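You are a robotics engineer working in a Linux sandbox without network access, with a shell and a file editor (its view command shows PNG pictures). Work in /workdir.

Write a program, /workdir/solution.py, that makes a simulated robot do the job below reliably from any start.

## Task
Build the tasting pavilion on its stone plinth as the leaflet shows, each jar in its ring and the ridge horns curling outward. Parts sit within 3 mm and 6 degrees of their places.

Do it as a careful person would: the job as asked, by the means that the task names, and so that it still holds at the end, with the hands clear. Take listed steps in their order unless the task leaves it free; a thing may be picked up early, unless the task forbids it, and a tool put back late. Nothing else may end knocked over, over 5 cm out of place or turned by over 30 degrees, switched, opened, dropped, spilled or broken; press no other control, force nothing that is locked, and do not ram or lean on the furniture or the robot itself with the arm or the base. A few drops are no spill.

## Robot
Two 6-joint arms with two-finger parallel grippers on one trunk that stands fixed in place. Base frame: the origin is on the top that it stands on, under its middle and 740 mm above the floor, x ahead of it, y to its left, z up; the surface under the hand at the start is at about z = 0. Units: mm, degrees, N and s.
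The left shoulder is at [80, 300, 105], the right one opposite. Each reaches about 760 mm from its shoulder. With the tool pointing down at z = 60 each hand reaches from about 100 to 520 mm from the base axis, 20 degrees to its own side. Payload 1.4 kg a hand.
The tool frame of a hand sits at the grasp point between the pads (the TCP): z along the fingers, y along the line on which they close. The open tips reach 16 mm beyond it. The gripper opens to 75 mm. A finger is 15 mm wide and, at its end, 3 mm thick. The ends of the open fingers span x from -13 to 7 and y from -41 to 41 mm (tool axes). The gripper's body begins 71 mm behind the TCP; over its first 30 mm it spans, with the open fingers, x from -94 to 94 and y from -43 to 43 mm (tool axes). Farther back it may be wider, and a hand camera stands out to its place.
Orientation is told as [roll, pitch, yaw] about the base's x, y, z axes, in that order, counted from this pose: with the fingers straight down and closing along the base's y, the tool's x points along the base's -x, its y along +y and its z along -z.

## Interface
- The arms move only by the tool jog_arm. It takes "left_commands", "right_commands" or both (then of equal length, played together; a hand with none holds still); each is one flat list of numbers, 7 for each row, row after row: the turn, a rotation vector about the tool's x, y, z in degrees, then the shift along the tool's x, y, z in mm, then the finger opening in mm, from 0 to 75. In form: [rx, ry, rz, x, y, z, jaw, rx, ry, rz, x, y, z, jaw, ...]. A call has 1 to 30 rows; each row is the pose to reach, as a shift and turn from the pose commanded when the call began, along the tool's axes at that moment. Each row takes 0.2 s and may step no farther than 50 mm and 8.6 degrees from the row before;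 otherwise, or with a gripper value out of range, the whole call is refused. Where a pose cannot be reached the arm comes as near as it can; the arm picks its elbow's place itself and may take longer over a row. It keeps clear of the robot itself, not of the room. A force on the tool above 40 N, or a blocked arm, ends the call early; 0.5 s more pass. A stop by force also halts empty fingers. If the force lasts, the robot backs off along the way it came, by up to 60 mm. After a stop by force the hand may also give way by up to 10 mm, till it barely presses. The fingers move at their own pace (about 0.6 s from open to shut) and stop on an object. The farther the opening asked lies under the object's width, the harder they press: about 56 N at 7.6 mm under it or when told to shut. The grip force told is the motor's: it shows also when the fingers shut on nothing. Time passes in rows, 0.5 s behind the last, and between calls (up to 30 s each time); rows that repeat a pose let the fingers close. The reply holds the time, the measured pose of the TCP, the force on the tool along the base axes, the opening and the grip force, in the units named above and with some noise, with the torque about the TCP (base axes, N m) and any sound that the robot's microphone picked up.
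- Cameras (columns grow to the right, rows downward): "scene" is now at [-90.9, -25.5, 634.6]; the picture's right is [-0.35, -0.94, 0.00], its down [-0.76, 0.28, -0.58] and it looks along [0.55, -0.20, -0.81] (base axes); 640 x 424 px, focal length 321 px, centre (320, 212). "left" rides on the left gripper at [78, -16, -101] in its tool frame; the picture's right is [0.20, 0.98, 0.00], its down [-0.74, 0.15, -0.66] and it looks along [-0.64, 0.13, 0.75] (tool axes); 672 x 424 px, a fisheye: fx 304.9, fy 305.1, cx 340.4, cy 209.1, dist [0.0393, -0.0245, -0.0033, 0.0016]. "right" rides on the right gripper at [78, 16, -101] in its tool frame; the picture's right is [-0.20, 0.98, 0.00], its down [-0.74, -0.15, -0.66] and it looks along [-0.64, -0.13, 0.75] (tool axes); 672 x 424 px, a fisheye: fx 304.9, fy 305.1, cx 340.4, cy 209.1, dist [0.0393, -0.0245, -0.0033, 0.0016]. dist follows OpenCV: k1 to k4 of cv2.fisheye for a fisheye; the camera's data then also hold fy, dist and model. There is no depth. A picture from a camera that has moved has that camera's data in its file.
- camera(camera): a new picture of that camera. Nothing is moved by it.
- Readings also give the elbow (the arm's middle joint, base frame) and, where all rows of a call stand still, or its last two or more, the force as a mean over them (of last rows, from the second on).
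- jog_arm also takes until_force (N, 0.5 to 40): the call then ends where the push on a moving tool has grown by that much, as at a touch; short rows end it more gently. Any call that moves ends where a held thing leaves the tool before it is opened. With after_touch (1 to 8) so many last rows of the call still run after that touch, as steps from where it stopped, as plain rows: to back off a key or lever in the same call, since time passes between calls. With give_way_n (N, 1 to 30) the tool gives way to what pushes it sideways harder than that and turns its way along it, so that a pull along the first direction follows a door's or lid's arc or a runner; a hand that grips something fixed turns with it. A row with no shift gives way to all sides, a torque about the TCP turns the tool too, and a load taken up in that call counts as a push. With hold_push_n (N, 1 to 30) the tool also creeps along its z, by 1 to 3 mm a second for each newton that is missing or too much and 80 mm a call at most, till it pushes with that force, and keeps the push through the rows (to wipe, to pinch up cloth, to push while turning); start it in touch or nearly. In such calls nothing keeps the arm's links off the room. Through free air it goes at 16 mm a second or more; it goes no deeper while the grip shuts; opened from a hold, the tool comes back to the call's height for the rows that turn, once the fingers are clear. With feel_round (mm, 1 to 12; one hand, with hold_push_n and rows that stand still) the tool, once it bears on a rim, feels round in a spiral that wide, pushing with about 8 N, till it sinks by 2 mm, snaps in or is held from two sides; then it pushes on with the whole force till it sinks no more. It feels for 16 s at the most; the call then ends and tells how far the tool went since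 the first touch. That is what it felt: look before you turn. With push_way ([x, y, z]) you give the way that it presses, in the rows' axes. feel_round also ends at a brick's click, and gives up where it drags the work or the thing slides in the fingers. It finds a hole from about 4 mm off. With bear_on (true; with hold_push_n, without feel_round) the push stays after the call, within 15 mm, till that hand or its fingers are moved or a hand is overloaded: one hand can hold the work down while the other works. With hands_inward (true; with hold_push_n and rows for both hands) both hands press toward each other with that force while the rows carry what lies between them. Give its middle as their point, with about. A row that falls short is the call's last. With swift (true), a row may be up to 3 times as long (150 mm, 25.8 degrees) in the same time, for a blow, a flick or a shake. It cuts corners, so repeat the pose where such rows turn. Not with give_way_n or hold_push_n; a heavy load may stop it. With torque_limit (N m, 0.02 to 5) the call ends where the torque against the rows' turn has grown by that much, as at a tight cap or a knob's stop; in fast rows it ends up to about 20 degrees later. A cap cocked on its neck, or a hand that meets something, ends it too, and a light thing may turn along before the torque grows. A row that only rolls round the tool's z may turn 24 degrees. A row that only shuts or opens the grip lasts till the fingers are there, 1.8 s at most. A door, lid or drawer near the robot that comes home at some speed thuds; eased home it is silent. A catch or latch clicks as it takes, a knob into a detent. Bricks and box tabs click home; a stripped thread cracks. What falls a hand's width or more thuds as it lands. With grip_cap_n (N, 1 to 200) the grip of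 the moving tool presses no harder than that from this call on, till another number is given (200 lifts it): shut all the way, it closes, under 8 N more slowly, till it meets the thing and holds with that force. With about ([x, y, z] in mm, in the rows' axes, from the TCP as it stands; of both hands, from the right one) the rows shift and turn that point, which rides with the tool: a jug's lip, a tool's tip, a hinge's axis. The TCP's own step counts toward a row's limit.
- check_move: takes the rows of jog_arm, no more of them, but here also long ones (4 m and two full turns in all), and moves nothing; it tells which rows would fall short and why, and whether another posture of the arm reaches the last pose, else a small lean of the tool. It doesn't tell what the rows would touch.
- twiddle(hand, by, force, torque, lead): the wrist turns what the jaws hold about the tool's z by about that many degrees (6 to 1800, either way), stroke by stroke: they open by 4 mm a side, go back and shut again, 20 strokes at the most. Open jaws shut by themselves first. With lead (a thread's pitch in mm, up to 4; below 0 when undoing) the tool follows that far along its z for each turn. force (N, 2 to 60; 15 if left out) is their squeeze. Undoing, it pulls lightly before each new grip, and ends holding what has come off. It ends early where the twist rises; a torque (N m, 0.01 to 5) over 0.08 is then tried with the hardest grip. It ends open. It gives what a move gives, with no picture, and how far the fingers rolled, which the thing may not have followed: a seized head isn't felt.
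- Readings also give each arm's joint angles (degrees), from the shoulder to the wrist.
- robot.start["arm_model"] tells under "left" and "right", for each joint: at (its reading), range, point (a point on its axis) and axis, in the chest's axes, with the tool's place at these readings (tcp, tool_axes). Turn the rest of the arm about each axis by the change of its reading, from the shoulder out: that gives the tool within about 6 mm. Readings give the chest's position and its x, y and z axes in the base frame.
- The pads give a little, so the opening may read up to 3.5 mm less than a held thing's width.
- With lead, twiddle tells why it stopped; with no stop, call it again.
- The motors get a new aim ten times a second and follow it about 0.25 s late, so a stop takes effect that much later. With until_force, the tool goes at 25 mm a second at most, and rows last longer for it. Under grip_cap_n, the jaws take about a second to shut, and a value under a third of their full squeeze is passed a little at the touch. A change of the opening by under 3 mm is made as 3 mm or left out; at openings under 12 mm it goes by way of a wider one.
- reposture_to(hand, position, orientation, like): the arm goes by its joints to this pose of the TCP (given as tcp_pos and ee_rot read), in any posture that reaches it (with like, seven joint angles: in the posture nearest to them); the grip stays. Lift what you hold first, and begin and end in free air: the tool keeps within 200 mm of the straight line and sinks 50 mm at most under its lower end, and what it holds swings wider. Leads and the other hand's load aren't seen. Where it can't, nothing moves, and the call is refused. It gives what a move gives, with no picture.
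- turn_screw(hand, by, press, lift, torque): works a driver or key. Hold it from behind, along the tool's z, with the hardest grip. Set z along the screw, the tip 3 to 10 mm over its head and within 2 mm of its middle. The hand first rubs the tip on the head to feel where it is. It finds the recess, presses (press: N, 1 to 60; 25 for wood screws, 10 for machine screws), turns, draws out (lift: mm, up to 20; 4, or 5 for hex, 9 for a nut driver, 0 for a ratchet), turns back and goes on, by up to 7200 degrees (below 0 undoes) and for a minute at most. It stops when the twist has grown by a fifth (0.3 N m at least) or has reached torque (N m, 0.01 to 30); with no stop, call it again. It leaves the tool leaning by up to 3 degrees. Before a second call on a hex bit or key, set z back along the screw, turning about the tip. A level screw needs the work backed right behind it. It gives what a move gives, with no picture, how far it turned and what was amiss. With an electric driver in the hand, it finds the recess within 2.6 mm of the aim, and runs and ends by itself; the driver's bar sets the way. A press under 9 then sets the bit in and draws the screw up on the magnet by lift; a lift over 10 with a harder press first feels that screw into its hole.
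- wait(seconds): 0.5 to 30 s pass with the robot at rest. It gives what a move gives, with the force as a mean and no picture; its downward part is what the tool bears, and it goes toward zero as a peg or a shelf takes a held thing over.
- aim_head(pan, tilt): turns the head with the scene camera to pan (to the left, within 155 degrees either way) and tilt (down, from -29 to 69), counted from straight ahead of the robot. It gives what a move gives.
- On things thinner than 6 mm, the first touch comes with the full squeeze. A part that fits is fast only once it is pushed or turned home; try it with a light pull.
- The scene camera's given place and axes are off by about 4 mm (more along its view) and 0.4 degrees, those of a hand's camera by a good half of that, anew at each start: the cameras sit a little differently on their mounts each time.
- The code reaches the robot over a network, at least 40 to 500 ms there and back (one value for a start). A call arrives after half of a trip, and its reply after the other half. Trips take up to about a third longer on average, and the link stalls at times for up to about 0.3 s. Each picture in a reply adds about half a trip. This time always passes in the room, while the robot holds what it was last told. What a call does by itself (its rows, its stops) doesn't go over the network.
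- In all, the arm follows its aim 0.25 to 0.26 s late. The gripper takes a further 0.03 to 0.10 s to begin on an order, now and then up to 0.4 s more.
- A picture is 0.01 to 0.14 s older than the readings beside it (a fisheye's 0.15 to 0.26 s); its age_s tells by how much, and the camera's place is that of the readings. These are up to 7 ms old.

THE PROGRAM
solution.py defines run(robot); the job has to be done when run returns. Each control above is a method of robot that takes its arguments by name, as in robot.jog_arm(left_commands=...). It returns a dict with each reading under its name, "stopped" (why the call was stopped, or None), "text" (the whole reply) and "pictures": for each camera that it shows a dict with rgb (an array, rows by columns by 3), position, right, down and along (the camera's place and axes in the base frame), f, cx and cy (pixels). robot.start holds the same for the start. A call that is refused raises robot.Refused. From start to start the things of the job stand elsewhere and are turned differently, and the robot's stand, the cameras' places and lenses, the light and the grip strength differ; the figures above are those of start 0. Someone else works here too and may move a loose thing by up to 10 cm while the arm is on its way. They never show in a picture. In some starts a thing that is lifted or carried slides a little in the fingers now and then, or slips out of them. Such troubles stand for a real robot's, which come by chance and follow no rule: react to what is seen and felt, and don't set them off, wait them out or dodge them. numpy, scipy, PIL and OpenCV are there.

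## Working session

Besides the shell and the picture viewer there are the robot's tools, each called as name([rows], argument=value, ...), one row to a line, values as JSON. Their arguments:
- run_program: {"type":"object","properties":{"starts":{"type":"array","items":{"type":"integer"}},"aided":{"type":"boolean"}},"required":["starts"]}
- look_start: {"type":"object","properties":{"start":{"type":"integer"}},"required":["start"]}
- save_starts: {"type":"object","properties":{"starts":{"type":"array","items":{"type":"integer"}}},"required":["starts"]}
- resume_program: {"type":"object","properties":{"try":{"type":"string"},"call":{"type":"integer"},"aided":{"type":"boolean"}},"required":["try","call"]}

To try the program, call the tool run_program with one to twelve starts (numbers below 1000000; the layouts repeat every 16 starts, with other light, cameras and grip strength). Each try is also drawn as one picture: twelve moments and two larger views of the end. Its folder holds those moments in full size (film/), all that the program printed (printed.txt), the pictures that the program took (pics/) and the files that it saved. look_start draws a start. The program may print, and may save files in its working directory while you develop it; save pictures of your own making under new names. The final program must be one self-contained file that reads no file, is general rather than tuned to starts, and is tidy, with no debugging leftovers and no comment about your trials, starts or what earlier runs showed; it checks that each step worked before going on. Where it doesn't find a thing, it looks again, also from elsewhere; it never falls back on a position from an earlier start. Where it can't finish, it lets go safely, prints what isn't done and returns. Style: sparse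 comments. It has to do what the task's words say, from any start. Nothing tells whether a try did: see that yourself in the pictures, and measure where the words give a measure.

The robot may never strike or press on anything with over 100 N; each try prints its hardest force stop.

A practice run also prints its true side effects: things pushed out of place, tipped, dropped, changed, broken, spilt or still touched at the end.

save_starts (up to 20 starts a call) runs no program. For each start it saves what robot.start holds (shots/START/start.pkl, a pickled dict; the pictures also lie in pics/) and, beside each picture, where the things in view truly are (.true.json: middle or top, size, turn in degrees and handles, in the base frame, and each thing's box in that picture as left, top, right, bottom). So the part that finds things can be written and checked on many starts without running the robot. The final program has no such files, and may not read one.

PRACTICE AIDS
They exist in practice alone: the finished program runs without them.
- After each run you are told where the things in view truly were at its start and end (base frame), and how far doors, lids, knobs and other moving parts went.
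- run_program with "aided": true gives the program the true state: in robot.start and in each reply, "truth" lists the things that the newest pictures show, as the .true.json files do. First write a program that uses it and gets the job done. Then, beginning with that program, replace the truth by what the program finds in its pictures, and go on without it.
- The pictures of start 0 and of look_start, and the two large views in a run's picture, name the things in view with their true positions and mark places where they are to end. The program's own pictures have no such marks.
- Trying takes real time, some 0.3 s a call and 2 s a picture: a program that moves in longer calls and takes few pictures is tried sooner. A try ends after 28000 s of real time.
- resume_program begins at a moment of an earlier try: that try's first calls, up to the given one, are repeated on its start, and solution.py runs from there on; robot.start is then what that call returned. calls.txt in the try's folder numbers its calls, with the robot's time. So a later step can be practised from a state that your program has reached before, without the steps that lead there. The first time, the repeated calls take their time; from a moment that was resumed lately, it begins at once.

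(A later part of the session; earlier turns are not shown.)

```bash
cd /workdir && cat src/e_world.py && cat src/b_parts.py
```

```text
# ---------------------------------------------------------------- what is where

ON_TABLE = np.array([1, 1, .05, .03, .03, 1])
IN_SEAT = np.array([.6, .6, .2, .6, .6, 2.5])
IN_HAND = np.array([.7, .35, .7, .25, 1.2, .25])


class World:
    def __init__(self, robot):
        self.robot, self.filter = robot, Filter()
        self.arms = [Arm(name, self.filter) for name in ('right', 'left')]
        self.head = Head(self.filter)
        kinds = ['plinth', 'rack', 'leaflet', 'wide roof', 'steep roof', 'red jar', 'green jar', 'sign']
        kinds += ['long beam', 'short beam', 'horn'] * 2 + ['post'] * 4
        self.bodies = [Body(kind, self.filter) for kind in kinds]
        self.plinth, self.rack, self.leaflet = self.bodies[:3]
        for kind, (seats, _) in RACKED.items():
            for body, seat in zip(self.all(kind), seats):
                body.put(self.rack, seat, IN_SEAT)
        self.table = np.ones(GRID.shape[:2], bool)
        self.read(robot.start)
        for arm in self.arms:
            arm.anchor()

    def all(self, kind):
        return [body for body in self.bodies if body.kind == kind]

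    def other(self, arm):
        return self.arms[arm is self.arms[0]]

    def read(self, reply):
        self.reply = reply
        for arm in self.arms:
            T = shift(*reply[arm.name + '_tcp_pos'])
            T[:3, :3] = Rotation.from_euler('xyz', reply[arm.name + '_ee_rot'], degrees=True).as_matrix()
            arm.moved(arm.angles(T @ DOWN)[0])
            arm.jaw = reply[arm.name + '_grip_width']

    def shapes(self, *without):
        return [(body.shape, body.pose()) for body in self.bodies if body.known() and body not in without]

    def wall(self):
        """Nothing is known of the room behind the farthest thing, so the arms stay short of it."""
        return max([600.] + [carry(T, shape.corners)[:, 0].max() + (0 if shape is self.leaflet.shape else 80)
                             for shape, T in self.shapes(*(arm.held for arm in self.arms))])

    def on_table(self, points):
        cells = ((points[..., :2] - GRID[0, 0]) / CELL).astype(int).clip(0, np.array(GRID.shape[:2]) - 1)
        return self.table[cells[..., 0], cells[..., 1]]

    def map_table(self, views):
        """The table is what looks like it all around the robot, and whatever that encloses."""
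        bare = cv2.erode(np.uint8(Evidence(views, self.shapes()).plane('table', 0) > .3), np.ones((5, 5)))
        _, labels, stats, _ = cv2.connectedComponentsWithStats(bare)
        cells = np.argwhere(labels == 1 + stats[1:, cv2.CC_STAT_AREA].argmax())
        self.table = cv2.fillConvexPoly(bare * 0, cv2.convexHull(cells[:, ::-1].astype(np.int32)), 1) > 0

    def gap(self, points, within, without=()):
        """Distance of each point from the nearest thing."""
        out = np.array(np.broadcast_to(within, len(points)), float)
        for shape, T in self.shapes(*without):
            near = np.flatnonzero(abs(points - carry(T, shape.middle[None])).max(1) < shape.radius + out)
            if len(near):
                out[near] = shape.distance(carry(inv(T), points[near]), out[near])
        return out

    def shows(self, eye, point, *without):
        """Whether no thing stands between an eye and a point."""
        return not any(shape.hides(place_of(inv(T) @ eye), carry(inv(T), point[None]), 14) for shape, T in self.shapes(*without))

    def picture(self, source, picture=None):
        picture = picture or self.robot.camera(camera=source.name)['pictures'][source.name]
        T = shift(*picture['position'])
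        T[:3, :3] = Rotation.from_matrix(np.transpose([picture[k] for k in ('right', 'down', 'along')])).as_matrix()
        if source is not self.head:
            source.moved(source.angles(T @ inv(MOUNTS[source.name]))[0])
        else:
            if norm(amount(inv(source.given) @ T)[3:]) > 2:
                self.filter.forget(source.slot, np.diag(source.DOUBT ** 2), .9)
            source.given = T
        return View(picture, source, self.arms)

    def belief(self, view, T, jacobian, shape):
        """How a shape's pose in the view hangs on the filter's errors, and its covariance."""
        A = adjoint(inv(T)) @ (jacobian - view.source.jacobian(view.source.eye))
        noise = spread(np.repeat([.12, .05 + 6 / shape.radius], 3), shift(*shape.middle))
        return A, A @ self.filter.P @ A.T + noise

    def match(self, view, body, extra=0.):
        A, S = self.belief(view, body.pose(), body.jacobian(), body.shape)
        return Match(view, body.shape, body.pose(), S + extra, view.blockers + self.shapes(body)).fit(), A

    def learn(self, view, match, A):
        self.filter.update(A, match.S, match.move, match.information)
        view.locate()

    def measure(self, view, body):
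        """Fits the body, and tries it as nudged where it isn't as believed or where a second eye sees it held."""
        across = view.fisheye and isinstance(body.parent, Arm) and body.parent is not view.source
        if across:
            body.loosen(.03)
        match, A = self.match(view, body)
        if match.size > 12 and (across or not match.good() or match.surprise() > 4):
            again, _ = self.match(view, body, body.nudge())
            if again.good() and again.merit() > match.merit() + (.02 if across else .05) and again.surprise() < 4:
                body.loosen()
                match = again
        if match.good() and match.surprise() < 6 and (match.support > .49 or body.parent is not view.source):
            if body.parent is view.source:
                body.looks += 1
                match.discount(1 / body.looks ** 2)
            self.learn(view, match, A)
            match.used = True
        if across:
            body.looks = 3
        return match

    def look(self, source, first=(), picture=None):
        view = self.picture(source, picture)
        known = [body for body in self.bodies if body.known() and body is not self.leaflet]
        known.sort(key=lambda body: (body not in first, body is not self.plinth, -body.shape.radius))
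        view.matches = {body: self.measure(view, body) for body in known if body in first or not view.fisheye
                        or norm(place_of(body.pose()) - place_of(view.pose)) < 520}
        return view

    def fit_fingers(self, view):
        arm = view.source
        for side, shape in FINGERS.items():
            T = arm.pose() @ shift(y=side * arm.jaw / 2)
            A, S = self.belief(view, T, arm.jacobian(), shape)
            match = Match(view, shape, T, S, [(PALM, arm.pose() @ shift(z=4))]).fit()
            if match.support > .55 and match.surprise() < 5:
                self.learn(view, match, A)

    def settle(self, shape, T, views):
        """Fits a loose shape to several views at once. Returns how well they bear it out, and the pose."""
        shapes, about = self.shapes(), shift(*shape.middle)
        slack, S = spread(np.repeat([.7, .6], 3), about), spread(np.repeat([2.5, 8], 3), about)
        for view in views * 2:
            match = Match(view, shape, T, S + slack, view.blockers + shapes).fit()
            if match.good():
                gain = S @ np.linalg.inv(match.S)
                T = T @ motion(gain @ match.move)
                S = S - gain @ (match.S - np.linalg.inv(np.linalg.inv(match.S) + match.information)) @ gain.T
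        matches = [Match(view, shape, T, slack, view.blockers + shapes).fit() for view in views]
        points = carry(T, np.vstack([shape.middle, shape.cloud]))
        gaps = np.minimum(self.gap(points, 9.), points[:, 2])
        if sum(match.good() for match in matches) < 2 or gaps[0] < 0 or not -12 < gaps.min() < 8:
            return 0, T
        merit = sum(np.sqrt(match.size) * (match.merit() - .6) for match in matches if match.size > 8)
        return merit - max(abs(gaps.min()) - 3, 0) / 3, T

    def hunt(self, body, views, near):
        """Looks for a fallen part however it lies, and tries the likeliest pose turned over in every way."""
        body.parent = body.local = None
        shape, heart = body.shape, shift(*body.shape.heart)
        found = [self.settle(shape, T, views) for T in strewn(views, body.kind, self.shapes(), near)]
        T = max(found, key=lambda pair: pair[0])[1] @ heart
        turns = [turn(axis, 180) for axis in (X, Y, Z)] + [turn(np.argmax(shape.high - shape.low), 90)]
        level = [shift(*place_of(T)) @ turn(Z, np.arange(0, 360, 3)) @ (rest * (1, 1, 1, 0) + SAME * (0, 0, 0, 1))
                 for rest, _ in rests(body.kind) + [(SAME, 0)]]
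        others = [T @ over for over in turns] + [poses[np.einsum('ijk,jk->i', poses[:, :3, :3], T[:3, :3]).argmax()] for poses in level]
        found += [self.settle(shape, other @ inv(heart), views) for other in others]
        merit, T = max(found, key=lambda pair: pair[0])
        if merit > 2:
            body.put(None, T, np.repeat([1.5, 60 / shape.radius], 3), shift(*place_of(T @ heart)))
        return body.known()

    def find(self, body, views, near=None, within=160., fallen=False):
        """Looks for a thing that lies on the table, and takes the best fit if it is a good one."""
        body.parent = body.local = None
        evidence = Evidence(views, self.shapes())
        reach = np.min([norm(GRID - (60, y), axis=2) for y in (-300, 300)], 0)
        allowed = (reach < 820) & (reach > 70) & (GRID[..., 0] > 20) & (norm(GRID, axis=2) > 70)
        if near is not None:
            allowed &= norm(GRID - near[:2], axis=2) < within
        pieces = [(body.shape, SAME)] + [(b.shape, b.local) for b in self.bodies if b.parent is body]
        found = []
        for rest, period in rests(body.kind)[:None if fallen else 1]:
            marks = leaflet_pattern() if body is self.leaflet else pattern([(s, rest @ T) for s, T in pieces])
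            found += [(score, T @ rest) for score, T in evidence.candidates(marks, period, allowed)]
        if body is self.leaflet:
            if found[0][0] > .45:
                body.put(None, found[0][1], ON_TABLE)
            return body.known()
        best, vague = (0, None), ON_TABLE * [4, 4, 1, 1, 1, max(4, 250 / body.shape.radius)]
        for score, T in found:
            gaps = self.gap(carry(T, np.vstack([body.shape.middle, body.shape.cloud])), 5., [body])
            if score > max(.2, .6 * max(s for s, _ in found)) and gaps[0] > 0 and gaps.min() > -4:
                body.put(None, T, vague)
                matches = [self.match(view, body)[0] for view in views]
                fits = [2 * match.support + match.colour for match in matches if match.good() and len(match.skin) > 12]
                merit = score + max(fits, default=-9)
                if merit > best[0]:
                    best = merit, T
                body.local = None
        if best[1] is None:
            return False
        body.put(None, best[1], vague)
        for view in views:
            self.measure(view, body)
        return True


# ---------------------------------------------------------------- the kit

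SLAB = 20.
HALL = 12.5
SOCKETS = [(HALL + i * 48, j * 70) for i in (1, -1) for j in (-1, 1)]
POST_SEATS = [shift(25, y, 10) for y in (-90, -30, 30, 90)]
HORN_SEATS = [shift(-25, y, 10) for y in (-100, -45)]
SIGN_SEAT = shift(-28, 60, 10)
RACKED = {'post': (POST_SEATS, 20), 'horn': (HORN_SEATS, 11), 'sign': ([SIGN_SEAT], 8)}
SHOULDER = 115.
EAVE, POCKET, RIDGE = 21.6, 49.1, 63.2


def cup(colour, outer, mouth, z, x=0., y=0., taper=0., solid=True):
    (a, b), (c, d), (foot, top) = outer, mouth, z
    rings = [(a + taper, b + taper, foot), (a, b, top), (c, d, top), (c - 2.5, d - 2.5, top - 3), (c - 2.5, d - 2.5, foot)]
    return Loft(colour, [rect(*ring, x, y) for ring in rings], False, (3, 4), solid)


def beam(colour, length, reach):
    holes = [Loft('hole', [circle(8.85, z, 0, y, 16) for z in (.09, 11.91)], False, solid=False)
             for y in (-reach, reach)]
    return [Loft(colour, [rect(17.95, length, .1), rect(17.95, length, 11.9)])] + holes


def jar(colour):
    return [Loft(colour, [circle(44.2, 51.8), circle(44.2, 62.9)]),
            Loft('glass', [circle(43.4, 0), circle(43.4, 51.8)], plain=(0, 1))]


SHAPES = {name: Shape(lofts) for name, lofts in {
    'plinth': [Loft('stone', [rect(194.6, 249.5, 3), rect(194.6, 249.5, 19.25)]),
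               cup('teak', (15.05, 100), (7.8, 93.2), (SLAB, 30.2), -82.4)]
    + [cup('sand', (26.2, 26.2), (19.35, 19.35), (SLAB, 42.2), x, y, 5.65) for x, y in SOCKETS]
    + [Loft('gold', [circle(d, z, HALL, y) for d, z in ((53.6, SLAB), (53.6, 27.1), (47.3, 27.1), (47.3, SLAB))], False)
       for y in (-27, 27)],
    'rack': [Loft('pine', [rect(89.4, 249.3, .5), rect(89.4, 249.3, 8.9)]),
             cup('pine', (18, 102.1), (7.8, 93.2), (10, 17.8), *SIGN_SEAT[:2, 3])]
    + [cup('pine', (30.1, 30.1), (19.9, 19.9), (10, 30), *T[:2, 3]) for T in POST_SEATS]
    + [cup('pine', (20.1, 20.1), (11.65, 11.65), (10, 21), *T[:2, 3]) for T in HORN_SEATS],
    'leaflet': [Loft('paper', [[(-96.5, y, 0), (42, y, 265), (96.5, y, 0)] for y in (-210, 210)])],
    'red jar': jar('red'),
    'green jar': jar('green'),
    'post': [Loft('teak', [rect(16.1, 16.1, 0), rect(16.1, 16.1, SHOULDER)]),
             Loft('teak', [circle(d, z, n=12) for d, z in ((7.9, SHOULDER), (7.9, 134.5), (3.4, 138.6))], plain=(1,))],
    'long beam': beam('teak', 189.8, 70),
    'short beam': beam('pine', 145.7, 48),
    'wide roof': [Loft('tile', [rect(176, 223.8, EAVE), rect(176, 223.8, 24.8), rect(50.1, 92, 46.5)]),
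                  Loft('teak', [rect(69, 113, 0), rect(75, 119, 6), rect(75, 119, EAVE)], plain=(2,)),
                  cup('teak', (50.1, 92), (29.8, 63.6), (46.5, 61.2), solid=False)]
    + [Loft(None, [rect(a, b, z, s * x, s * y) for z in (46, 61)])
       for a, b, x, y in ((10, 92, 20, 0), (50, 14, 0, 39)) for s in (-1, 1)],
    'steep roof': [Loft('tile', [rect(61.6, 103.8, 12.1), rect(61.6, 103.8, 15.2), rect(16, 66.5, 61.6)]),
                   Loft('teak', [rect(21, 55, 0), rect(25, 59, 3), rect(25, 59, 12.1)], plain=(2,)),
                   Loft('teak', [rect(16, 64, 61.6), rect(16, 64, 74.2)])]
    + [Loft('hole', [rect(11.6, 11.6, z, 0, y) for z in (74.21, 64)], False, (1,), False) for y in (-24, 24)],
    'horn': [Loft('gold', plate([(-4, 0), (4, 0), (4, 11), (6.1, 11), (6.1, 20), (-.8, 27.6), (-9.8, 32.8), (-16.3, 32),
                                 (-8.6, 22), (-6.1, 11), (-4, 11)], 8))],
    'sign': [Loft('teal', plate([(-44.9, 0), (44.9, 0), (44.9, 37.8), (0, 50), (-44.9, 37.8)], 5)),
             Loft('paper', plate([(-42, 11), (42, 11), (42, 36), (-42, 36)], 5.2), solid=False)],
}.items()}


class Grip:
    """A pose of the tool on a part."""

    def __init__(self, pose, width, opening, cost=0.):
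        self.pose, self.width, self.opening, self.cost = pose, width, opening, cost


PADS = shift(-2, 0, 8)


def pinch(pad, heading, tilt, width, gap, cost, frame=SAME):
    """A grip told by where the middle of the fingertips goes, in a frame on the part."""
    return Grip(frame @ shift(*pad) @ pointing(heading, tilt) @ inv(PADS), width, min(width + 2 * gap, 75.), cost)


def above(floor, tilt):
    """Height of the fingertips' middle at which their lowest corner just clears a floor."""
    return floor + 2 + 8 * np.cos(np.radians(tilt)) + (9 if tilt > 0 else 11) * abs(np.sin(np.radians(tilt)))


def beam_grips(offsets):
    """Across the beam's width, or across its height for one that has fallen on its side."""
    on_side = shift(z=6) @ turn(Y, 90) @ shift(z=-9)
    return [pinch((0, y, above(0, tilt)), 90, tilt, 18, 8, abs(y) / 30 + abs(tilt - 12) / 14)
            for y in offsets for tilt in (-20, -10, 0, 10, 20, 28, 35)
            ] + [pinch((0, 0, above(7, tilt)), 90, tilt, 12, 8, 5, on_side) for tilt in (0, 20)]


def horn_grip(side, tilt, depth=1., swap=1):
    """Across the horn: one pad flat on its sloping back, the other's lowest corner under its curl."""
    cos, sin = np.cos(np.radians(tilt)), np.sin(np.radians(tilt))
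    pad = (side * (8 * cos - 6 * sin + depth), 10.3, 19 + 8 * sin + 6 * cos)
    return pinch(pad, 90 - 90 * side * swap, tilt * swap, 12, 6.5, 4 - swap + (1 - depth) / 2, turn(X, 35))


JAR_GRIPS = [pinch((0, 0, 50), 0, tilt, 44, 5, abs(tilt - 25) / 15) for tilt in (0, 15, 25, 35, 45, 52)]
GRIPS = {
    'red jar': JAR_GRIPS,
    'green jar': JAR_GRIPS,
    'post': [pinch((3 * np.sin(np.radians(tilt)), 0, z), 0, tilt, 16, 9, abs(tilt - 35) / 15 + abs(z - 85) / 20)
             for z in (72, 85, 100) for tilt in (10, 22, 35, 45, 55, 65)]
    + [pinch((8 - above(0, tilt - 90), 0, z), 0, tilt, 16, 9, 5) for z in (72, 95) for tilt in (56, 65, 78, 90)],
    'long beam': beam_grips((-70, -50, -25, 0, 25, 50, 70)),
    'short beam': beam_grips((-45, -22, 0, 22, 45)),
    'wide roof': [pinch((0, 39.2, above(49, tilt)), heading, tilt, 14, 8, abs(tilt - 24) / 10)
                  for heading in (0, 180) for tilt in (20, 24, 28)]
    + [pinch((0, 0, above(46, tilt)), 90, tilt, 50, 8, abs(tilt - 10) / 15) for tilt in (0, 15, 28, 38)],
    'steep roof': [pinch((0, 0, above(60, tilt)), 0, tilt, 65, 5, abs(tilt - 35) / 20) for tilt in (20, 35, 42, 50)]
    + [pinch((0, y, above(59, tilt)), 90, tilt, 16, 9, abs(tilt - 15) / 20 + abs(y) / 8)
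       for y in (0, 20) for tilt in (-15, 0, 7, 15, 30, 45, 58)],
    'horn': [pinch((0, -3, above(13, tilt)), heading, tilt, 8, 6, abs(tilt - 15) / 20)
             for heading in (90, -90) for tilt in (0, 15, 30, 42)]
    + [horn_grip(side, tilt) for side in (1, -1) for tilt in (25, 35, 42, 48, 54, 62)]
    + [horn_grip(side, tilt, 1.2 - 13 * np.cos(np.radians(tilt))) for side in (1, -1) for tilt in (55, 62, 68, 76, 90)]
    + [horn_grip(side, tilt, 1.2 - 17 * np.cos(np.radians(tilt)), -1) for side in (1, -1) for tilt in (50, 70, 90)]
    + [pinch((0, carry(rest, np.array([[0, -2, 23]]))[0, 1], above(floor, tilt)), heading, tilt, 8, 6, 4, inv(rest))
       for rest, floor in ((turn(X, 69), -3), (turn(X, -90), -5)) for heading in (90, -90) for tilt in (-25, 0, 25)]
    + [pinch((side * -4.8, 0, 2), heading, 90 * side * (1 - heading / 90), 8, 6, 6) for side in (1, -1) for heading in (0, 180)],
    'sign': [pinch((0, y, above(26 - abs(y) / 5, tilt)), 90, tilt, 5, 7, abs(tilt - 10) / 20 + abs(y) / 25)
             for y in (-30, 0, 30) for tilt in (-45, -30, -15, 0, 15, 28, 40, 50)],
}
# How often a part fits onto itself in a full turn, and how far it may be tipped while it is carried.
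FOLDS = {'red jar': 24, 'green jar': 24, 'post': 4, 'horn': 1}
TIPPING = {'red jar': 35, 'green jar': 35, 'wide roof': 30}
FLAT = turn(Y, 90)
SKID = motion([0, 2.3, -6.2, 14.5, 0, 0])
LYING = {'horn': [FLAT, turn(X, 180) @ FLAT, SAME, turn(X, 69), turn(X, -90)], 'post': [FLAT], 'sign': [FLAT],
         'red jar': [FLAT], 'green jar': [FLAT], 'long beam': [FLAT], 'short beam': [FLAT]}


def rests(kind):
    """The ways in which a thing can lie on the table, each with the range of turns that look different."""
    shape, out = SHAPES[kind], []
    if kind not in RACKED:
        out.append((SAME, {'leaflet': (-45, 45), 'plinth': (0, 360), 'rack': (0, 360)}.get(kind, (0, 360 // FOLDS.get(kind, 2)))))
    for T in LYING.get(kind, ()):
        middle, floor = carry(T, shape.middle[None])[0], carry(T, shape.corners)[:, 2].min()
        out.append((shift(-middle[0], -middle[1], -floor) @ T, (0, 180 if 'beam' in kind else 360)))
    return out


class Seat:
    """A place for a part, left by lifting it by `depth`. It may lean toward the robot on the way."""

    def __init__(self, parent, local, depth, leans=(0,)):
        self.parent, self.local, self.depth, self.leans = parent, local, depth, leans
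        self.rest, self.cost = self, 0.

    def pose(self):
        return self.parent.pose() @ self.local if self.parent else self.local

    def way(self, lean, heights):
        """Poses of the part at these heights above where it is let go."""
        heights, T = np.asarray(heights, float), self.pose()
        axes = (self.parent.pose() if self.parent else SAME) * (1, 1, 1, 0) + shift(*place_of(T)) * (0, 0, 0, 1)
        return axes @ shift(z=heights) @ turn(Y, -lean * np.clip(heights / self.depth, 0, 1)) @ inv(axes) @ T

    def last(self, lean, tool, opening):
        """Where the open hand is before it draws back; `tool` is its pose on the part."""
        return self.pose() @ tool


class Slot(Seat):
    """The eave leaves no room for an upright hand: the part goes in leaning, then a finger sets it upright."""

    def way(self, lean, heights):
        return self.pose() @ shift(.9, 0, 5) @ turn(Y, -lean) @ shift(z=heights)

    def last(self, lean, tool, opening):
        tips = carry(tool, np.array([[-6, 0, 14], [6, 0, 14]]))[:, 2].min()
        lean = lean + 11
        across = opening / 2 * np.cos(np.radians(lean)) - 2.5
        return self.pose() @ shift(across, 0, tips + 5) @ turn(Y, -lean) @ shift(z=-tips) @ tool


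class Tipple(Seat):
    """A part that is held by its top and bottom is let go on an edge, leaning so far that it lies down."""

    def __init__(self, rest, local, hinge):
        super().__init__(None, local, 12, (45,))
        self.rest, self.hinge, self.cost = rest, hinge, 4.

    def way(self, lean, heights):
        return self.hinge @ shift(z=np.add(heights, 1.5)) @ turn(Y, -lean) @ inv(self.hinge) @ self.local

    def last(self, lean, tool, opening):
        return self.hinge @ shift(22) @ inv(self.hinge) @ self.way(lean, 0.) @ tool
```

```bash
cd /workdir && cat src/f_plan.py && cat src/g_act.py
```

```text
# ---------------------------------------------------------------- planning

MARGIN = 16.
HOVER, RUN_UP = 4., 9.
CRUISE = 88.
LEG = 3.
PARKS = {'right': np.array([-110., 5, 50, 75, 90, 0]), 'left': np.array([95., -15, 70, 75, 90, 0])}


def between(a, b, step):
    count = max(1, int(np.ceil(abs(b - a).max() / step)))
    return a + (b - a) * np.arange(1, count + 1)[:, None] / count


class Hold:
    """One way for an arm to have a part at a seat. `exit` is the shift that takes the open hand clear."""

    def __init__(self, arm, grip, fold, seat, lean, cost):
        self.arm, self.grip, self.fold = arm, grip, fold
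        self.seat, self.lean, self.cost = seat, lean, cost
        self.exit = None

    def tool(self, heights=0.):
        return self.seat.way(self.lean, heights) @ self.fold @ self.grip.pose

    def last(self):
        return self.seat.last(self.lean, self.fold @ self.grip.pose, self.grip.opening)

    def clear(self, share=1.):
        return self.last() @ shift(*self.exit * share)


class Planner:
    def __init__(self, world):
        self.world, self.failures = world, Counter()

    def clearance(self, arm, q, opening, without=(), load=None, within=MARGIN + 8, fingers=True, alone=False):
        """Least distance from everything at each row of joint angles; load is (shape, pose in the tool).

        With `alone`, the other arm counts as parked.
        """
        world, q, other = self.world, np.atleast_2d(q), self.world.other(arm)
        if not len(q):
            return np.zeros(0)
        column, upper, *groups = arm.spheres(q, opening)
        if not fingers:
            groups[-1] = groups[-1][0][:, -len(arm.hand):], groups[-1][1][-len(arm.hand):]
        if load:
            groups.append((carry(arm.pose(q) @ load[1], load[0].cloud), np.zeros(len(load[0].cloud))))
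        centres = np.concatenate([c for c, _ in groups + [upper]], 1)
        radii = np.concatenate([r for _, r in groups + [upper]])
        out = np.minimum(centres[..., 2], world.wall() - centres[..., 0]) - radii
        gaps = world.gap(centres.reshape(-1, 3), np.tile(radii + within, len(q)), (*without, arm.held))
        out = np.minimum(out, gaps.reshape(out.shape) - radii).min(1)
        few = np.flatnonzero((radii > 14) | (np.arange(len(radii)) % 5 == 0))
        centres, radii = centres[:, few], radii[few]
        others = [(MAST[:, :3], MAST[:, 3])] + other.spheres(PARKS[other.name] if alone else None)
        points, sizes = (np.concatenate(part) for part in zip(*others))
        some = (sizes > 14) | (np.arange(len(sizes)) % 12 == 0)
        apart = cdist(centres.reshape(-1, 3), points[some]) - sizes[some]
        out = np.minimum(out, (apart.min(1).reshape(len(q), -1) - radii).min(1) - 6)
        hand = slice(np.searchsorted(few, len(groups[0][1])), np.searchsorted(few, sum(len(r) for _, r in groups)))
        for (points, sizes), guard in (column, 20), (upper, 0):
            apart = norm(centres[:, hand, None] - points[:, None], axis=3) - sizes - radii[hand, None]
            out = np.minimum(out, apart.min((1, 2)) - guard)
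        return np.minimum(out, within)

    def path(self, arm, goal, opening, margin=MARGIN):
        """Joint angles that lead to the goal; the margin shrinks near ends that lie close to something."""
        body = arm.held
        load = body and (body.shape, body.local)
        ends = np.array([arm.q, goal])
        tips, tight = place_of(arm.pose(ends)), self.clearance(arm, ends, opening, load=load)
        upright = np.cos(np.radians(TIPPING.get(body.kind, 180))) if body else -1
        if body:
            upright = min(upright, (arm.pose(ends) @ body.local)[:, 2, 2].min() - .05)

        def lowest(T):
            return np.minimum(T[:, 2, 3], carry(T @ body.local, body.shape.corners)[..., 2].min(1) if body else np.inf)

        floors = lowest(arm.pose(ends)) - 14
        least = min(arm.angles(arm.chain(ends)[5])[1].min(), 3) - .5

        def free(q):
            for part in (q[::4], q) if len(q) > 8 else (q,):
                T = arm.pose(part)
                away = cdist(place_of(T), tips)
                need = np.minimum((np.minimum(tight - .5, tight * .7) + .15 * away).min(1), margin)
                if arm.angles(arm.chain(part)[5])[1].min() < least or body and (T @ body.local)[:, 2, 2].min() < upright:
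                    return False
                ramps = floors + .6 * cdist(T[:, :2, 3], tips[:, :2])
                if (lowest(T) < np.minimum(ramps.min(1), CRUISE)).any():
                    return False
                if (self.clearance(arm, part, opening, load=load, within=margin + 1) < need).any():
                    return False
            return True

        def joined(a, b):
            return free(between(a, b, 1.3))

        if joined(*ends):
            return list(ends)
        trees = [[[end]] + [[end, q] for q in self.escapes(arm, end) if joined(end, q)] for end in ends]
        for a, b in itertools.product(*trees):
            if joined(a[-1], b[-1]):
                return self.shorten(a + b[::-1], joined)
        for attempt in range(900):
            if attempt % 3:
                q = ends[0] + (ends[1] - ends[0]) * RANDOM.random()
                q = q + RANDOM.normal((0, -10, -6, 0, 0, 0), min(8 + attempt / 9, 22))
                q = q.clip((-999, -45, 35, -99, 35, -999), (999, 99, 999, 99, 145, 999))
            else:
                tree = min(trees, key=len)
                q = tree[RANDOM.integers(len(tree))][-1] + RANDOM.normal((0, -4, -4, 0, 0, 0), (3, 5, 5, 8, 6, 8))
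            q = q.clip(*(arm.limits + (4, -4)).T)
            if not free(q[None]):
                continue
            links = []
            for tree in trees:
                for branch in sorted(tree, key=lambda b: norm(b[-1] - q))[:2]:
                    if joined(branch[-1], q):
                        tree.append(branch + [q])
                        links.append(tree[-1])
                        break
            if len(links) == 2:
                return self.shorten(links[0] + links[1][-2::-1], joined)
        raise NoPath('no free path')

    @staticmethod
    def escapes(arm, q):
        """Postures that draw the hand up and back from where it is."""
        T = arm.pose(q)
        wrist = place_of(T @ shift(-44, 0, -166)) - (60, 300 * arm.side, 0)
        across, at = unit(np.array([wrist[1], -wrist[0], 0])), shift(*place_of(T))
        poses = [at @ motion([0, 0, up, *tilt * across]) @ inv(at) @ T @ shift(z=-back)
                 for back, up, tilt in ((0, 40, 0), (0, 110, 15), (45, 15, 0), (30, 70, 20))]
        return arm.solve(np.array(poses))[0].clip(*(arm.limits + (4, -4)).T)

    @staticmethod
    def shorten(path, joined):
        out, i = [path[0]], 0
        while i < len(path) - 1:
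            i = next(j for j in range(len(path) - 1, i, -1) if j == i + 1 or joined(path[i], path[j]))
            out.append(path[i])
        for i, share in itertools.product(range(1, len(out) - 1), (.4, .2)):
            q = out[i] + share * ((out[i - 1] + out[i + 1]) / 2 - out[i])
            if joined(out[i - 1], q) and joined(q, out[i + 1]):
                out[i] = q
        return out

    def holds(self, body, seats, hands):
        """For each seat and each (arm, grip) in `hands`, the holds that the joints can reach, cheapest first."""
        count = FOLDS.get(body.kind, 2)
        folds = turn(Z, np.arange(count) * 360 / count)
        ways = [(k, lean) for k, seat in enumerate(seats) for lean in seat.leans]
        poses = np.array([seats[k].way(lean, [0, seats[k].depth + HOVER + RUN_UP]) for k, lean in ways])
        tipples, out = np.array([isinstance(seats[k], Tipple) for k, _ in ways]), {}
        for j, (arm, grip) in enumerate(hands):
            q, room = arm.angles(poses[:, None] @ folds[:, None] @ grip.pose, arm.error[arm.JOINTS])
            room = room.min(-1)
            room[tipples[:, None] & (abs((poses[:, :1] @ folds @ grip.pose)[..., 2, 1]) < .6)] = -1
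            room[carry(poses[:, :1] @ folds @ grip.pose, arm.hull)[..., 2].min(-1) < (-5 if grip is body.grip else 0)] = -1
            awkward = abs(q[..., 0, 4] - 90) / 60 + (q[..., 0, 5] / 90) ** 2
            for i, f in zip(*np.nonzero(room > (.3 if grip is body.grip else 1.5))):
                k, lean = ways[i]
                cost = grip.cost + seats[k].cost + 12 / max(room[i, f], 1) + (lean - seats[k].leans[0]) / 3
                cost += awkward[i, f] + 2 * self.failures[arm, grip]
                out.setdefault((k, j), []).append(Hold(arm, grip, folds[f], seats[k], lean, cost))
        return {key: sorted(holds, key=lambda hold: hold.cost) for key, holds in out.items()}

    def check(self, body, hold):
        """Adds to the cost where the hand has little room at the seat or on its way out."""
        saved = body.parent, body.local
        body.parent, body.local = None, hold.seat.pose()
        hold.exit = np.zeros(3)
        hold.cost += self.tightness(body, hold)
        body.parent, body.local = saved

    def tightness(self, body, hold):
        arm, opening, last = hold.arm, hold.grip.opening, hold.last()
        q, room = arm.solve(np.array([last, *hold.tool(np.linspace(0, hold.seat.depth + HOVER + RUN_UP, 4))]))
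        least = -.5 if hold.grip is body.grip else 1
        tips = self.clearance(arm, q, opening, [body], within=2., alone=True).min()
        if room.min() < least or tips < (-4 if hold.grip is body.grip else least):
            return np.inf
        slack = self.clearance(arm, q, opening, [body], within=15., fingers=False, alone=True).min()
        if slack < least:
            return np.inf
        up, back, lengths, best = last[2, :3], -np.eye(3)[2], np.arange(0, 55, 6), 0
        for way in unit(np.array([back, up + back, up, up * up[2] + back, (-1, 0, -1), (-1, 0, -.3)])):
            q, room = arm.solve(last @ shift(*np.outer(way, lengths)))
            gaps = self.clearance(arm, q, opening, within=MARGIN, alone=True)
            brush = min(gaps[0], 4) - np.minimum.accumulate(np.minimum(gaps, 4))
            usable = np.cumprod((room > least) & (gaps > min(tips, least)) | (lengths == 0)) * (lengths > 15)
            usable = usable * (np.minimum(gaps, 8) + lengths / 20 - brush)
            if usable.max() > best + .3:
                best, hold.exit = usable.max(), way * lengths[usable.argmax()]
            if best > 10:
                break
        return 20 / max(slack, .5) + 8 / (best - 4.4) + 3 * (2 - tips) - 2.5 if best > 5 else np.inf

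    def can_take(self, body):
        holds = self.holds(body, [body.seat()], [(arm, grip) for arm in self.world.arms for grip in GRIPS[body.kind]])
        for hold in sorted(itertools.chain(*holds.values()), key=lambda hold: hold.cost):
            self.check(body, hold)
            if hold.cost < 12:
                return True
        return False

    def route(self, body, goals):
        """The cheapest holds (take, give, take, give, ...) that lead to a goal, straight or by way of stops.

        Of a part that is in a hand already, the first take is None.
        """
        hands = [(arm, grip) for arm in self.world.arms for grip in GRIPS[body.kind]]
        if isinstance(body.parent, Arm):
            hands.append((body.parent, body.grip))
        best = None
        for detour in False, True:
            seats = [body.seat()] + goals + (self.stops(body) if detour else [])
            holds = {(k, j): options for (k, j), options in self.holds(body, seats, hands).items()
                     if k or not isinstance(body.parent, Arm)}
            ends = np.array([0 if seat in goals else np.inf for seat in seats])
            best = self.cheapest(body, holds, ends, [seats.index(seat.rest) for seat in seats], len(hands), best)
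            if best and best[0] < 20:
                break
        if best is None:
            raise Trouble(f'no way to move the {body.kind}')
        return best[1]

    def cheapest(self, body, holds, ends, after, hands, best):
        """Checks the holds of the cheapest chain from the first seat to an end, until one chain stands.

        A part that is let go at seat k is taken up again at seat after[k].
        """
        cost, held = np.full((len(ends), hands), np.inf), isinstance(body.parent, Arm)
        for key, options in holds.items():
            cost[key] = options[0].cost
        for _ in range(1500):
            togo = [ends]
            for _ in range(3):
                onward = (cost + togo[-1][:, None]).min(0)
                togo.append(np.minimum(togo[-1], (cost + onward).min(1)[after] + LEG))
            total = onward[-1] + LEG if held else togo[-1][0]
            if total >= (best[0] if best else np.inf):
                break
            keys, seat = [], 0
            for ahead in togo[-2::-1]:
                if ends[seat]:
                    onward = (cost + ahead[:, None]).min(0)
                    hand = hands - 1 if held and not keys else (cost[seat] + onward).argmin()
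                    keys += [(seat, hand), ((cost[:, hand] + ahead).argmin(), hand)]
                    seat = after[keys[-1][0]]
            fresh = [key for key in keys[-1:] + keys if key in holds and holds[key][0].exit is None]
            if not fresh:
                return total, [holds[key][0] if key in holds else None for key in keys]
            options = holds[fresh[0]]
            options[0].cost -= 1
            self.check(body, options[0])
            options.sort(key=lambda hold: hold.cost)
            cost[fresh[0]] = options[0].cost
        return best

    def stops(self, body, away=0.):
        """Places where a part can wait for another grip, at least `away` from the plinth's middle."""
        world, out = self.world, []
        if body.kind in RACKED:
            places, depth = RACKED[body.kind]
            taken = [place_of(b.local) for b in world.bodies if b.parent is world.rack and b is not body]
            out += [Seat(world.rack, T @ turn(Z, yaw), depth) for yaw in range(0, 360, 90 if body.kind == 'horn' else 360)
                    for T in places if all(norm(place_of(T) - p) > 10 for p in taken)]
        for rest, period in rests(body.kind)[:3 if body.kind == 'horn' else 1]:
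            spots = np.array([shift(x, y) @ turn(Z, yaw)
                              for x in range(140, 600, 40) for y in range(-600, 240, 40) for yaw in range(*period, 15)])
            cloud, up = carry(rest, body.shape.cloud), rest[:2, :3] @ body.pose()[2, :3]
            lean = turn(Z, np.degrees(np.arctan2(up[1], up[0])) if norm(up) > .7 else 0)
            hinge = inv(rest) @ lean @ shift(carry(inv(lean), cloud)[:, 0].min())
            outline = carry(spots, cloud[cloud[:, 2] < 25][::3])
            gaps = world.gap(outline.reshape(-1, 3), 62., [body]).reshape(len(spots), -1).min(1)
            bases = cdist(outline.reshape(-1, 3), [(60, y, 0) for y in (-380, -300, -220, 220, 300)] + [(0, 0, 0)])
            ok = gaps > (35 if body.kind == 'horn' else 20)
            ok &= (bases.reshape(len(spots), -1).min(1) > (110 if body.kind == 'horn' else 75)) & world.on_table(outline).all(1)
            ok &= norm(place_of(spots) - place_of(world.plinth.pose()), axis=1) > away
            for i in RANDOM.permutation(np.flatnonzero(ok))[:700]:
                out.append(Seat(None, spots[i] @ rest, 12))
                out[-1].cost = (62 - gaps[i]) / 20
                if body.kind == 'horn' and rest[2, 2] > .9:
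                    out[-1].cost += 8
                elif body.kind == 'horn' or 'beam' in body.kind and abs(body.pose()[2, 2]) < .8:
                    start = out[-1].local @ inv(SKID if body.kind == 'horn' and lean[0, 0] > .9 else SAME)
                    out.append(Tipple(out[-1], start, start @ hinge))
        return out

    def vantages(self, arm, point, distances, tilts, twist=0., count=1500):
        """Joint angles, with the eye's pose, from which the hand's camera sees a point clear of the fingers."""
        heading, tilt, distance, roll, across = (RANDOM.uniform(*ends, count) for ends in (
            (-180, 180), tilts, distances, (-twist, twist), (-twist / 200, twist / 200)))
        sight = carry(MOUNTS[arm.name], unit(np.c_[across, -.2 - abs(across) / 2, np.ones(count)]) * distance[:, None])
        T = shift(*point) @ pointing(heading, tilt) @ turn(Z, roll) @ shift(*-sight.T)
        q, room = arm.solve(T)
        return q[room > 7], (T @ MOUNTS[arm.name])[room > 7]


# ---------------------------------------------------------------- moving

def goals(world, kind):
    plinth = world.plinth
    top = SLAB + SHOULDER
    if kind in ('red jar', 'green jar'):
        return [Seat(plinth, shift(HALL, 27 if kind == 'red jar' else -27, SLAB), 7)]
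    if kind == 'post':
        return [Seat(plinth, shift(x, y, SLAB), 22) for x, y in SOCKETS]
    if kind == 'long beam':
        return [Seat(plinth, shift(HALL + x, 0, top), 24.5, (0, 2, 4, 6)) for x in (48, -48)]
    if kind == 'short beam':
        return [Seat(plinth, shift(HALL, y, top + 12) @ turn(Z, 90), 12.5) for y in (-70, 70)]
    if kind == 'wide roof':
        return [Seat(plinth, shift(HALL, 0, top + 24 - EAVE), EAVE + 1)]
    if kind == 'steep roof':
        return [Seat(world.all('wide roof')[0], shift(z=POCKET), 13)]
    if kind == 'horn':
        return [Seat(world.all('steep roof')[0], turn(Z, a) @ shift(0, -24, RIDGE), 11, (0, 3, 6)) for a in (0, 180)]
    return [Slot(plinth, shift(-82.4, 0, SLAB), 7.5, (21, 23))]


class Hands:
    def __init__(self, world):
        self.world, self.robot, self.plan = world, world.robot, Planner(world)

    def sync(self, arm):
        """Ties the robot's own command to the present pose, from which the rows are counted."""
        arm.aim, T = arm.q, arm.chain(arm.q)[5]
        angles = Rotation.from_matrix((T @ DOWN)[:3, :3]).as_euler('xyz', degrees=True)
        self.world.read(self.robot.reposture_to(hand=arm.name, position=place_of(T).tolist(),
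                                                orientation=angles.tolist()))

    @staticmethod
    def commands(arm, start, rows):
        steps = amount(inv(arm.chain(start)[5]) @ arm.chain(rows)[5])
        rows = np.c_[steps[:, 3:], steps[:, :3], np.full(len(rows), arm.opening)]
        return {arm.name + '_commands': rows.ravel().tolist()}

    def jog(self, arm, rows):
        """Afterwards the rows are counted from where the arm has got to, which takes up its sag."""
        for k in range(0, len(rows), 24):
            part = np.array(rows[k:k + 24])
            try:
                reply = self.robot.jog_arm(**self.commands(arm, arm.aim, part))
            except self.robot.Refused as refusal:
                raise Trouble(str(refusal)) from None
            self.world.read(reply)
            arm.aim = part[-1]
            behind = amount(inv(arm.chain(arm.q)[5]) @ arm.chain(arm.aim)[5])
            if reply['stopped'] or 'would meet' in reply['text'] or norm(behind[:3]) > 30 or norm(behind[3:]) > 7:
                arm.aim = arm.q
                raise Trouble(str(reply['stopped'] or 'the arm fell short'))
        arm.aim = arm.q

    def follow(self, arm, path, step=32.):
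        """Runs through joint angles, slower where things are near and with a halt at each corner."""
        rows, load = [], arm.held and (arm.held.shape, arm.held.local)
        for a, b in zip([arm.aim] + path[1:], path[1:]):
            q = np.vstack([a, between(a, b, .5)])
            T = arm.chain(q)[5]
            moves = amount(inv(T[:-1]) @ T[1:])
            gaps = np.repeat(self.plan.clearance(arm, q[::4], arm.jaw, load=load, within=30.), 4)[:len(moves)]
            pace = np.maximum(norm(moves[:, :3], axis=1), norm(moves[:, 3:], axis=1) * 4.5)
            time = np.r_[0, np.cumsum(pace / np.clip(gaps * 1.1, 7, step) + 1e-6)]
            count = int(np.ceil(time[-1]))
            shares = np.interp(np.arange(1, count + 1) * time[-1] / count, time, np.linspace(0, 1, len(q)))
            rows += list(a + (b - a) * shares[:, None]) + [b]
        self.jog(arm, rows)

    def go(self, arm, q, margin=MARGIN, short=0.):
        """Travels to the joint angles, or till the tool is `short` of its goal."""
        path = self.plan.path(arm, q, max(arm.jaw, arm.opening), margin)
        goal = place_of(arm.pose(q))
        while short and len(path) > 1:
            steps = between(path[-2], path.pop(), 1.)
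            far = steps[norm(place_of(arm.pose(steps)) - goal, axis=1) > short]
            if len(far):
                path.append(far[-1])
                break
        self.follow(arm, path)

    def reach(self, arm, T, short=0.):
        q, room = arm.solve(T)
        if room < -.5:
            raise Trouble('out of reach')
        if norm(amount(inv(arm.pose()) @ T) * (1, 1, 1, 3, 3, 3)) > 20:
            self.go(arm, q, short=short)
        elif not short:
            self.glide(arm, T, step=4.)

    def park(self, arm):
        q = PARKS[arm.name]
        if abs(arm.q - q).max() > 3:
            self.go(arm, q)

    def retire(self):
        for arm in self.world.arms * 3:
            with suppress(Trouble):
                self.park(arm)

    def glide(self, arm, *goals, step=5., partly=False):
        """Moves the tool along straight lines; with `partly`, as far as the joints allow."""
        poses = [arm.pose(arm.aim)]
        for goal in goals:
            move = amount(inv(poses[-1]) @ goal)
            count = max(1, int(np.ceil(max(norm(move[:3]), 3 * norm(move[3:])) / step)))
            poses += list(poses[-1] @ motion(np.outer(np.arange(1, count + 1) / count, move)))
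        q, room = arm.solve(np.array(poses[1:] + poses[-1:]))
        reached = np.minimum.accumulate(room) > -1
        if not (partly or reached.all()):
            raise Trouble('out of reach')
        self.jog(arm, q[reached])

    def grip(self, arm, opening):
        if opening != arm.opening:
            arm.opening = float(opening)
            for _ in range(3):
                with suppress(Trouble):
                    return self.jog(arm, [arm.aim] * 4)
```

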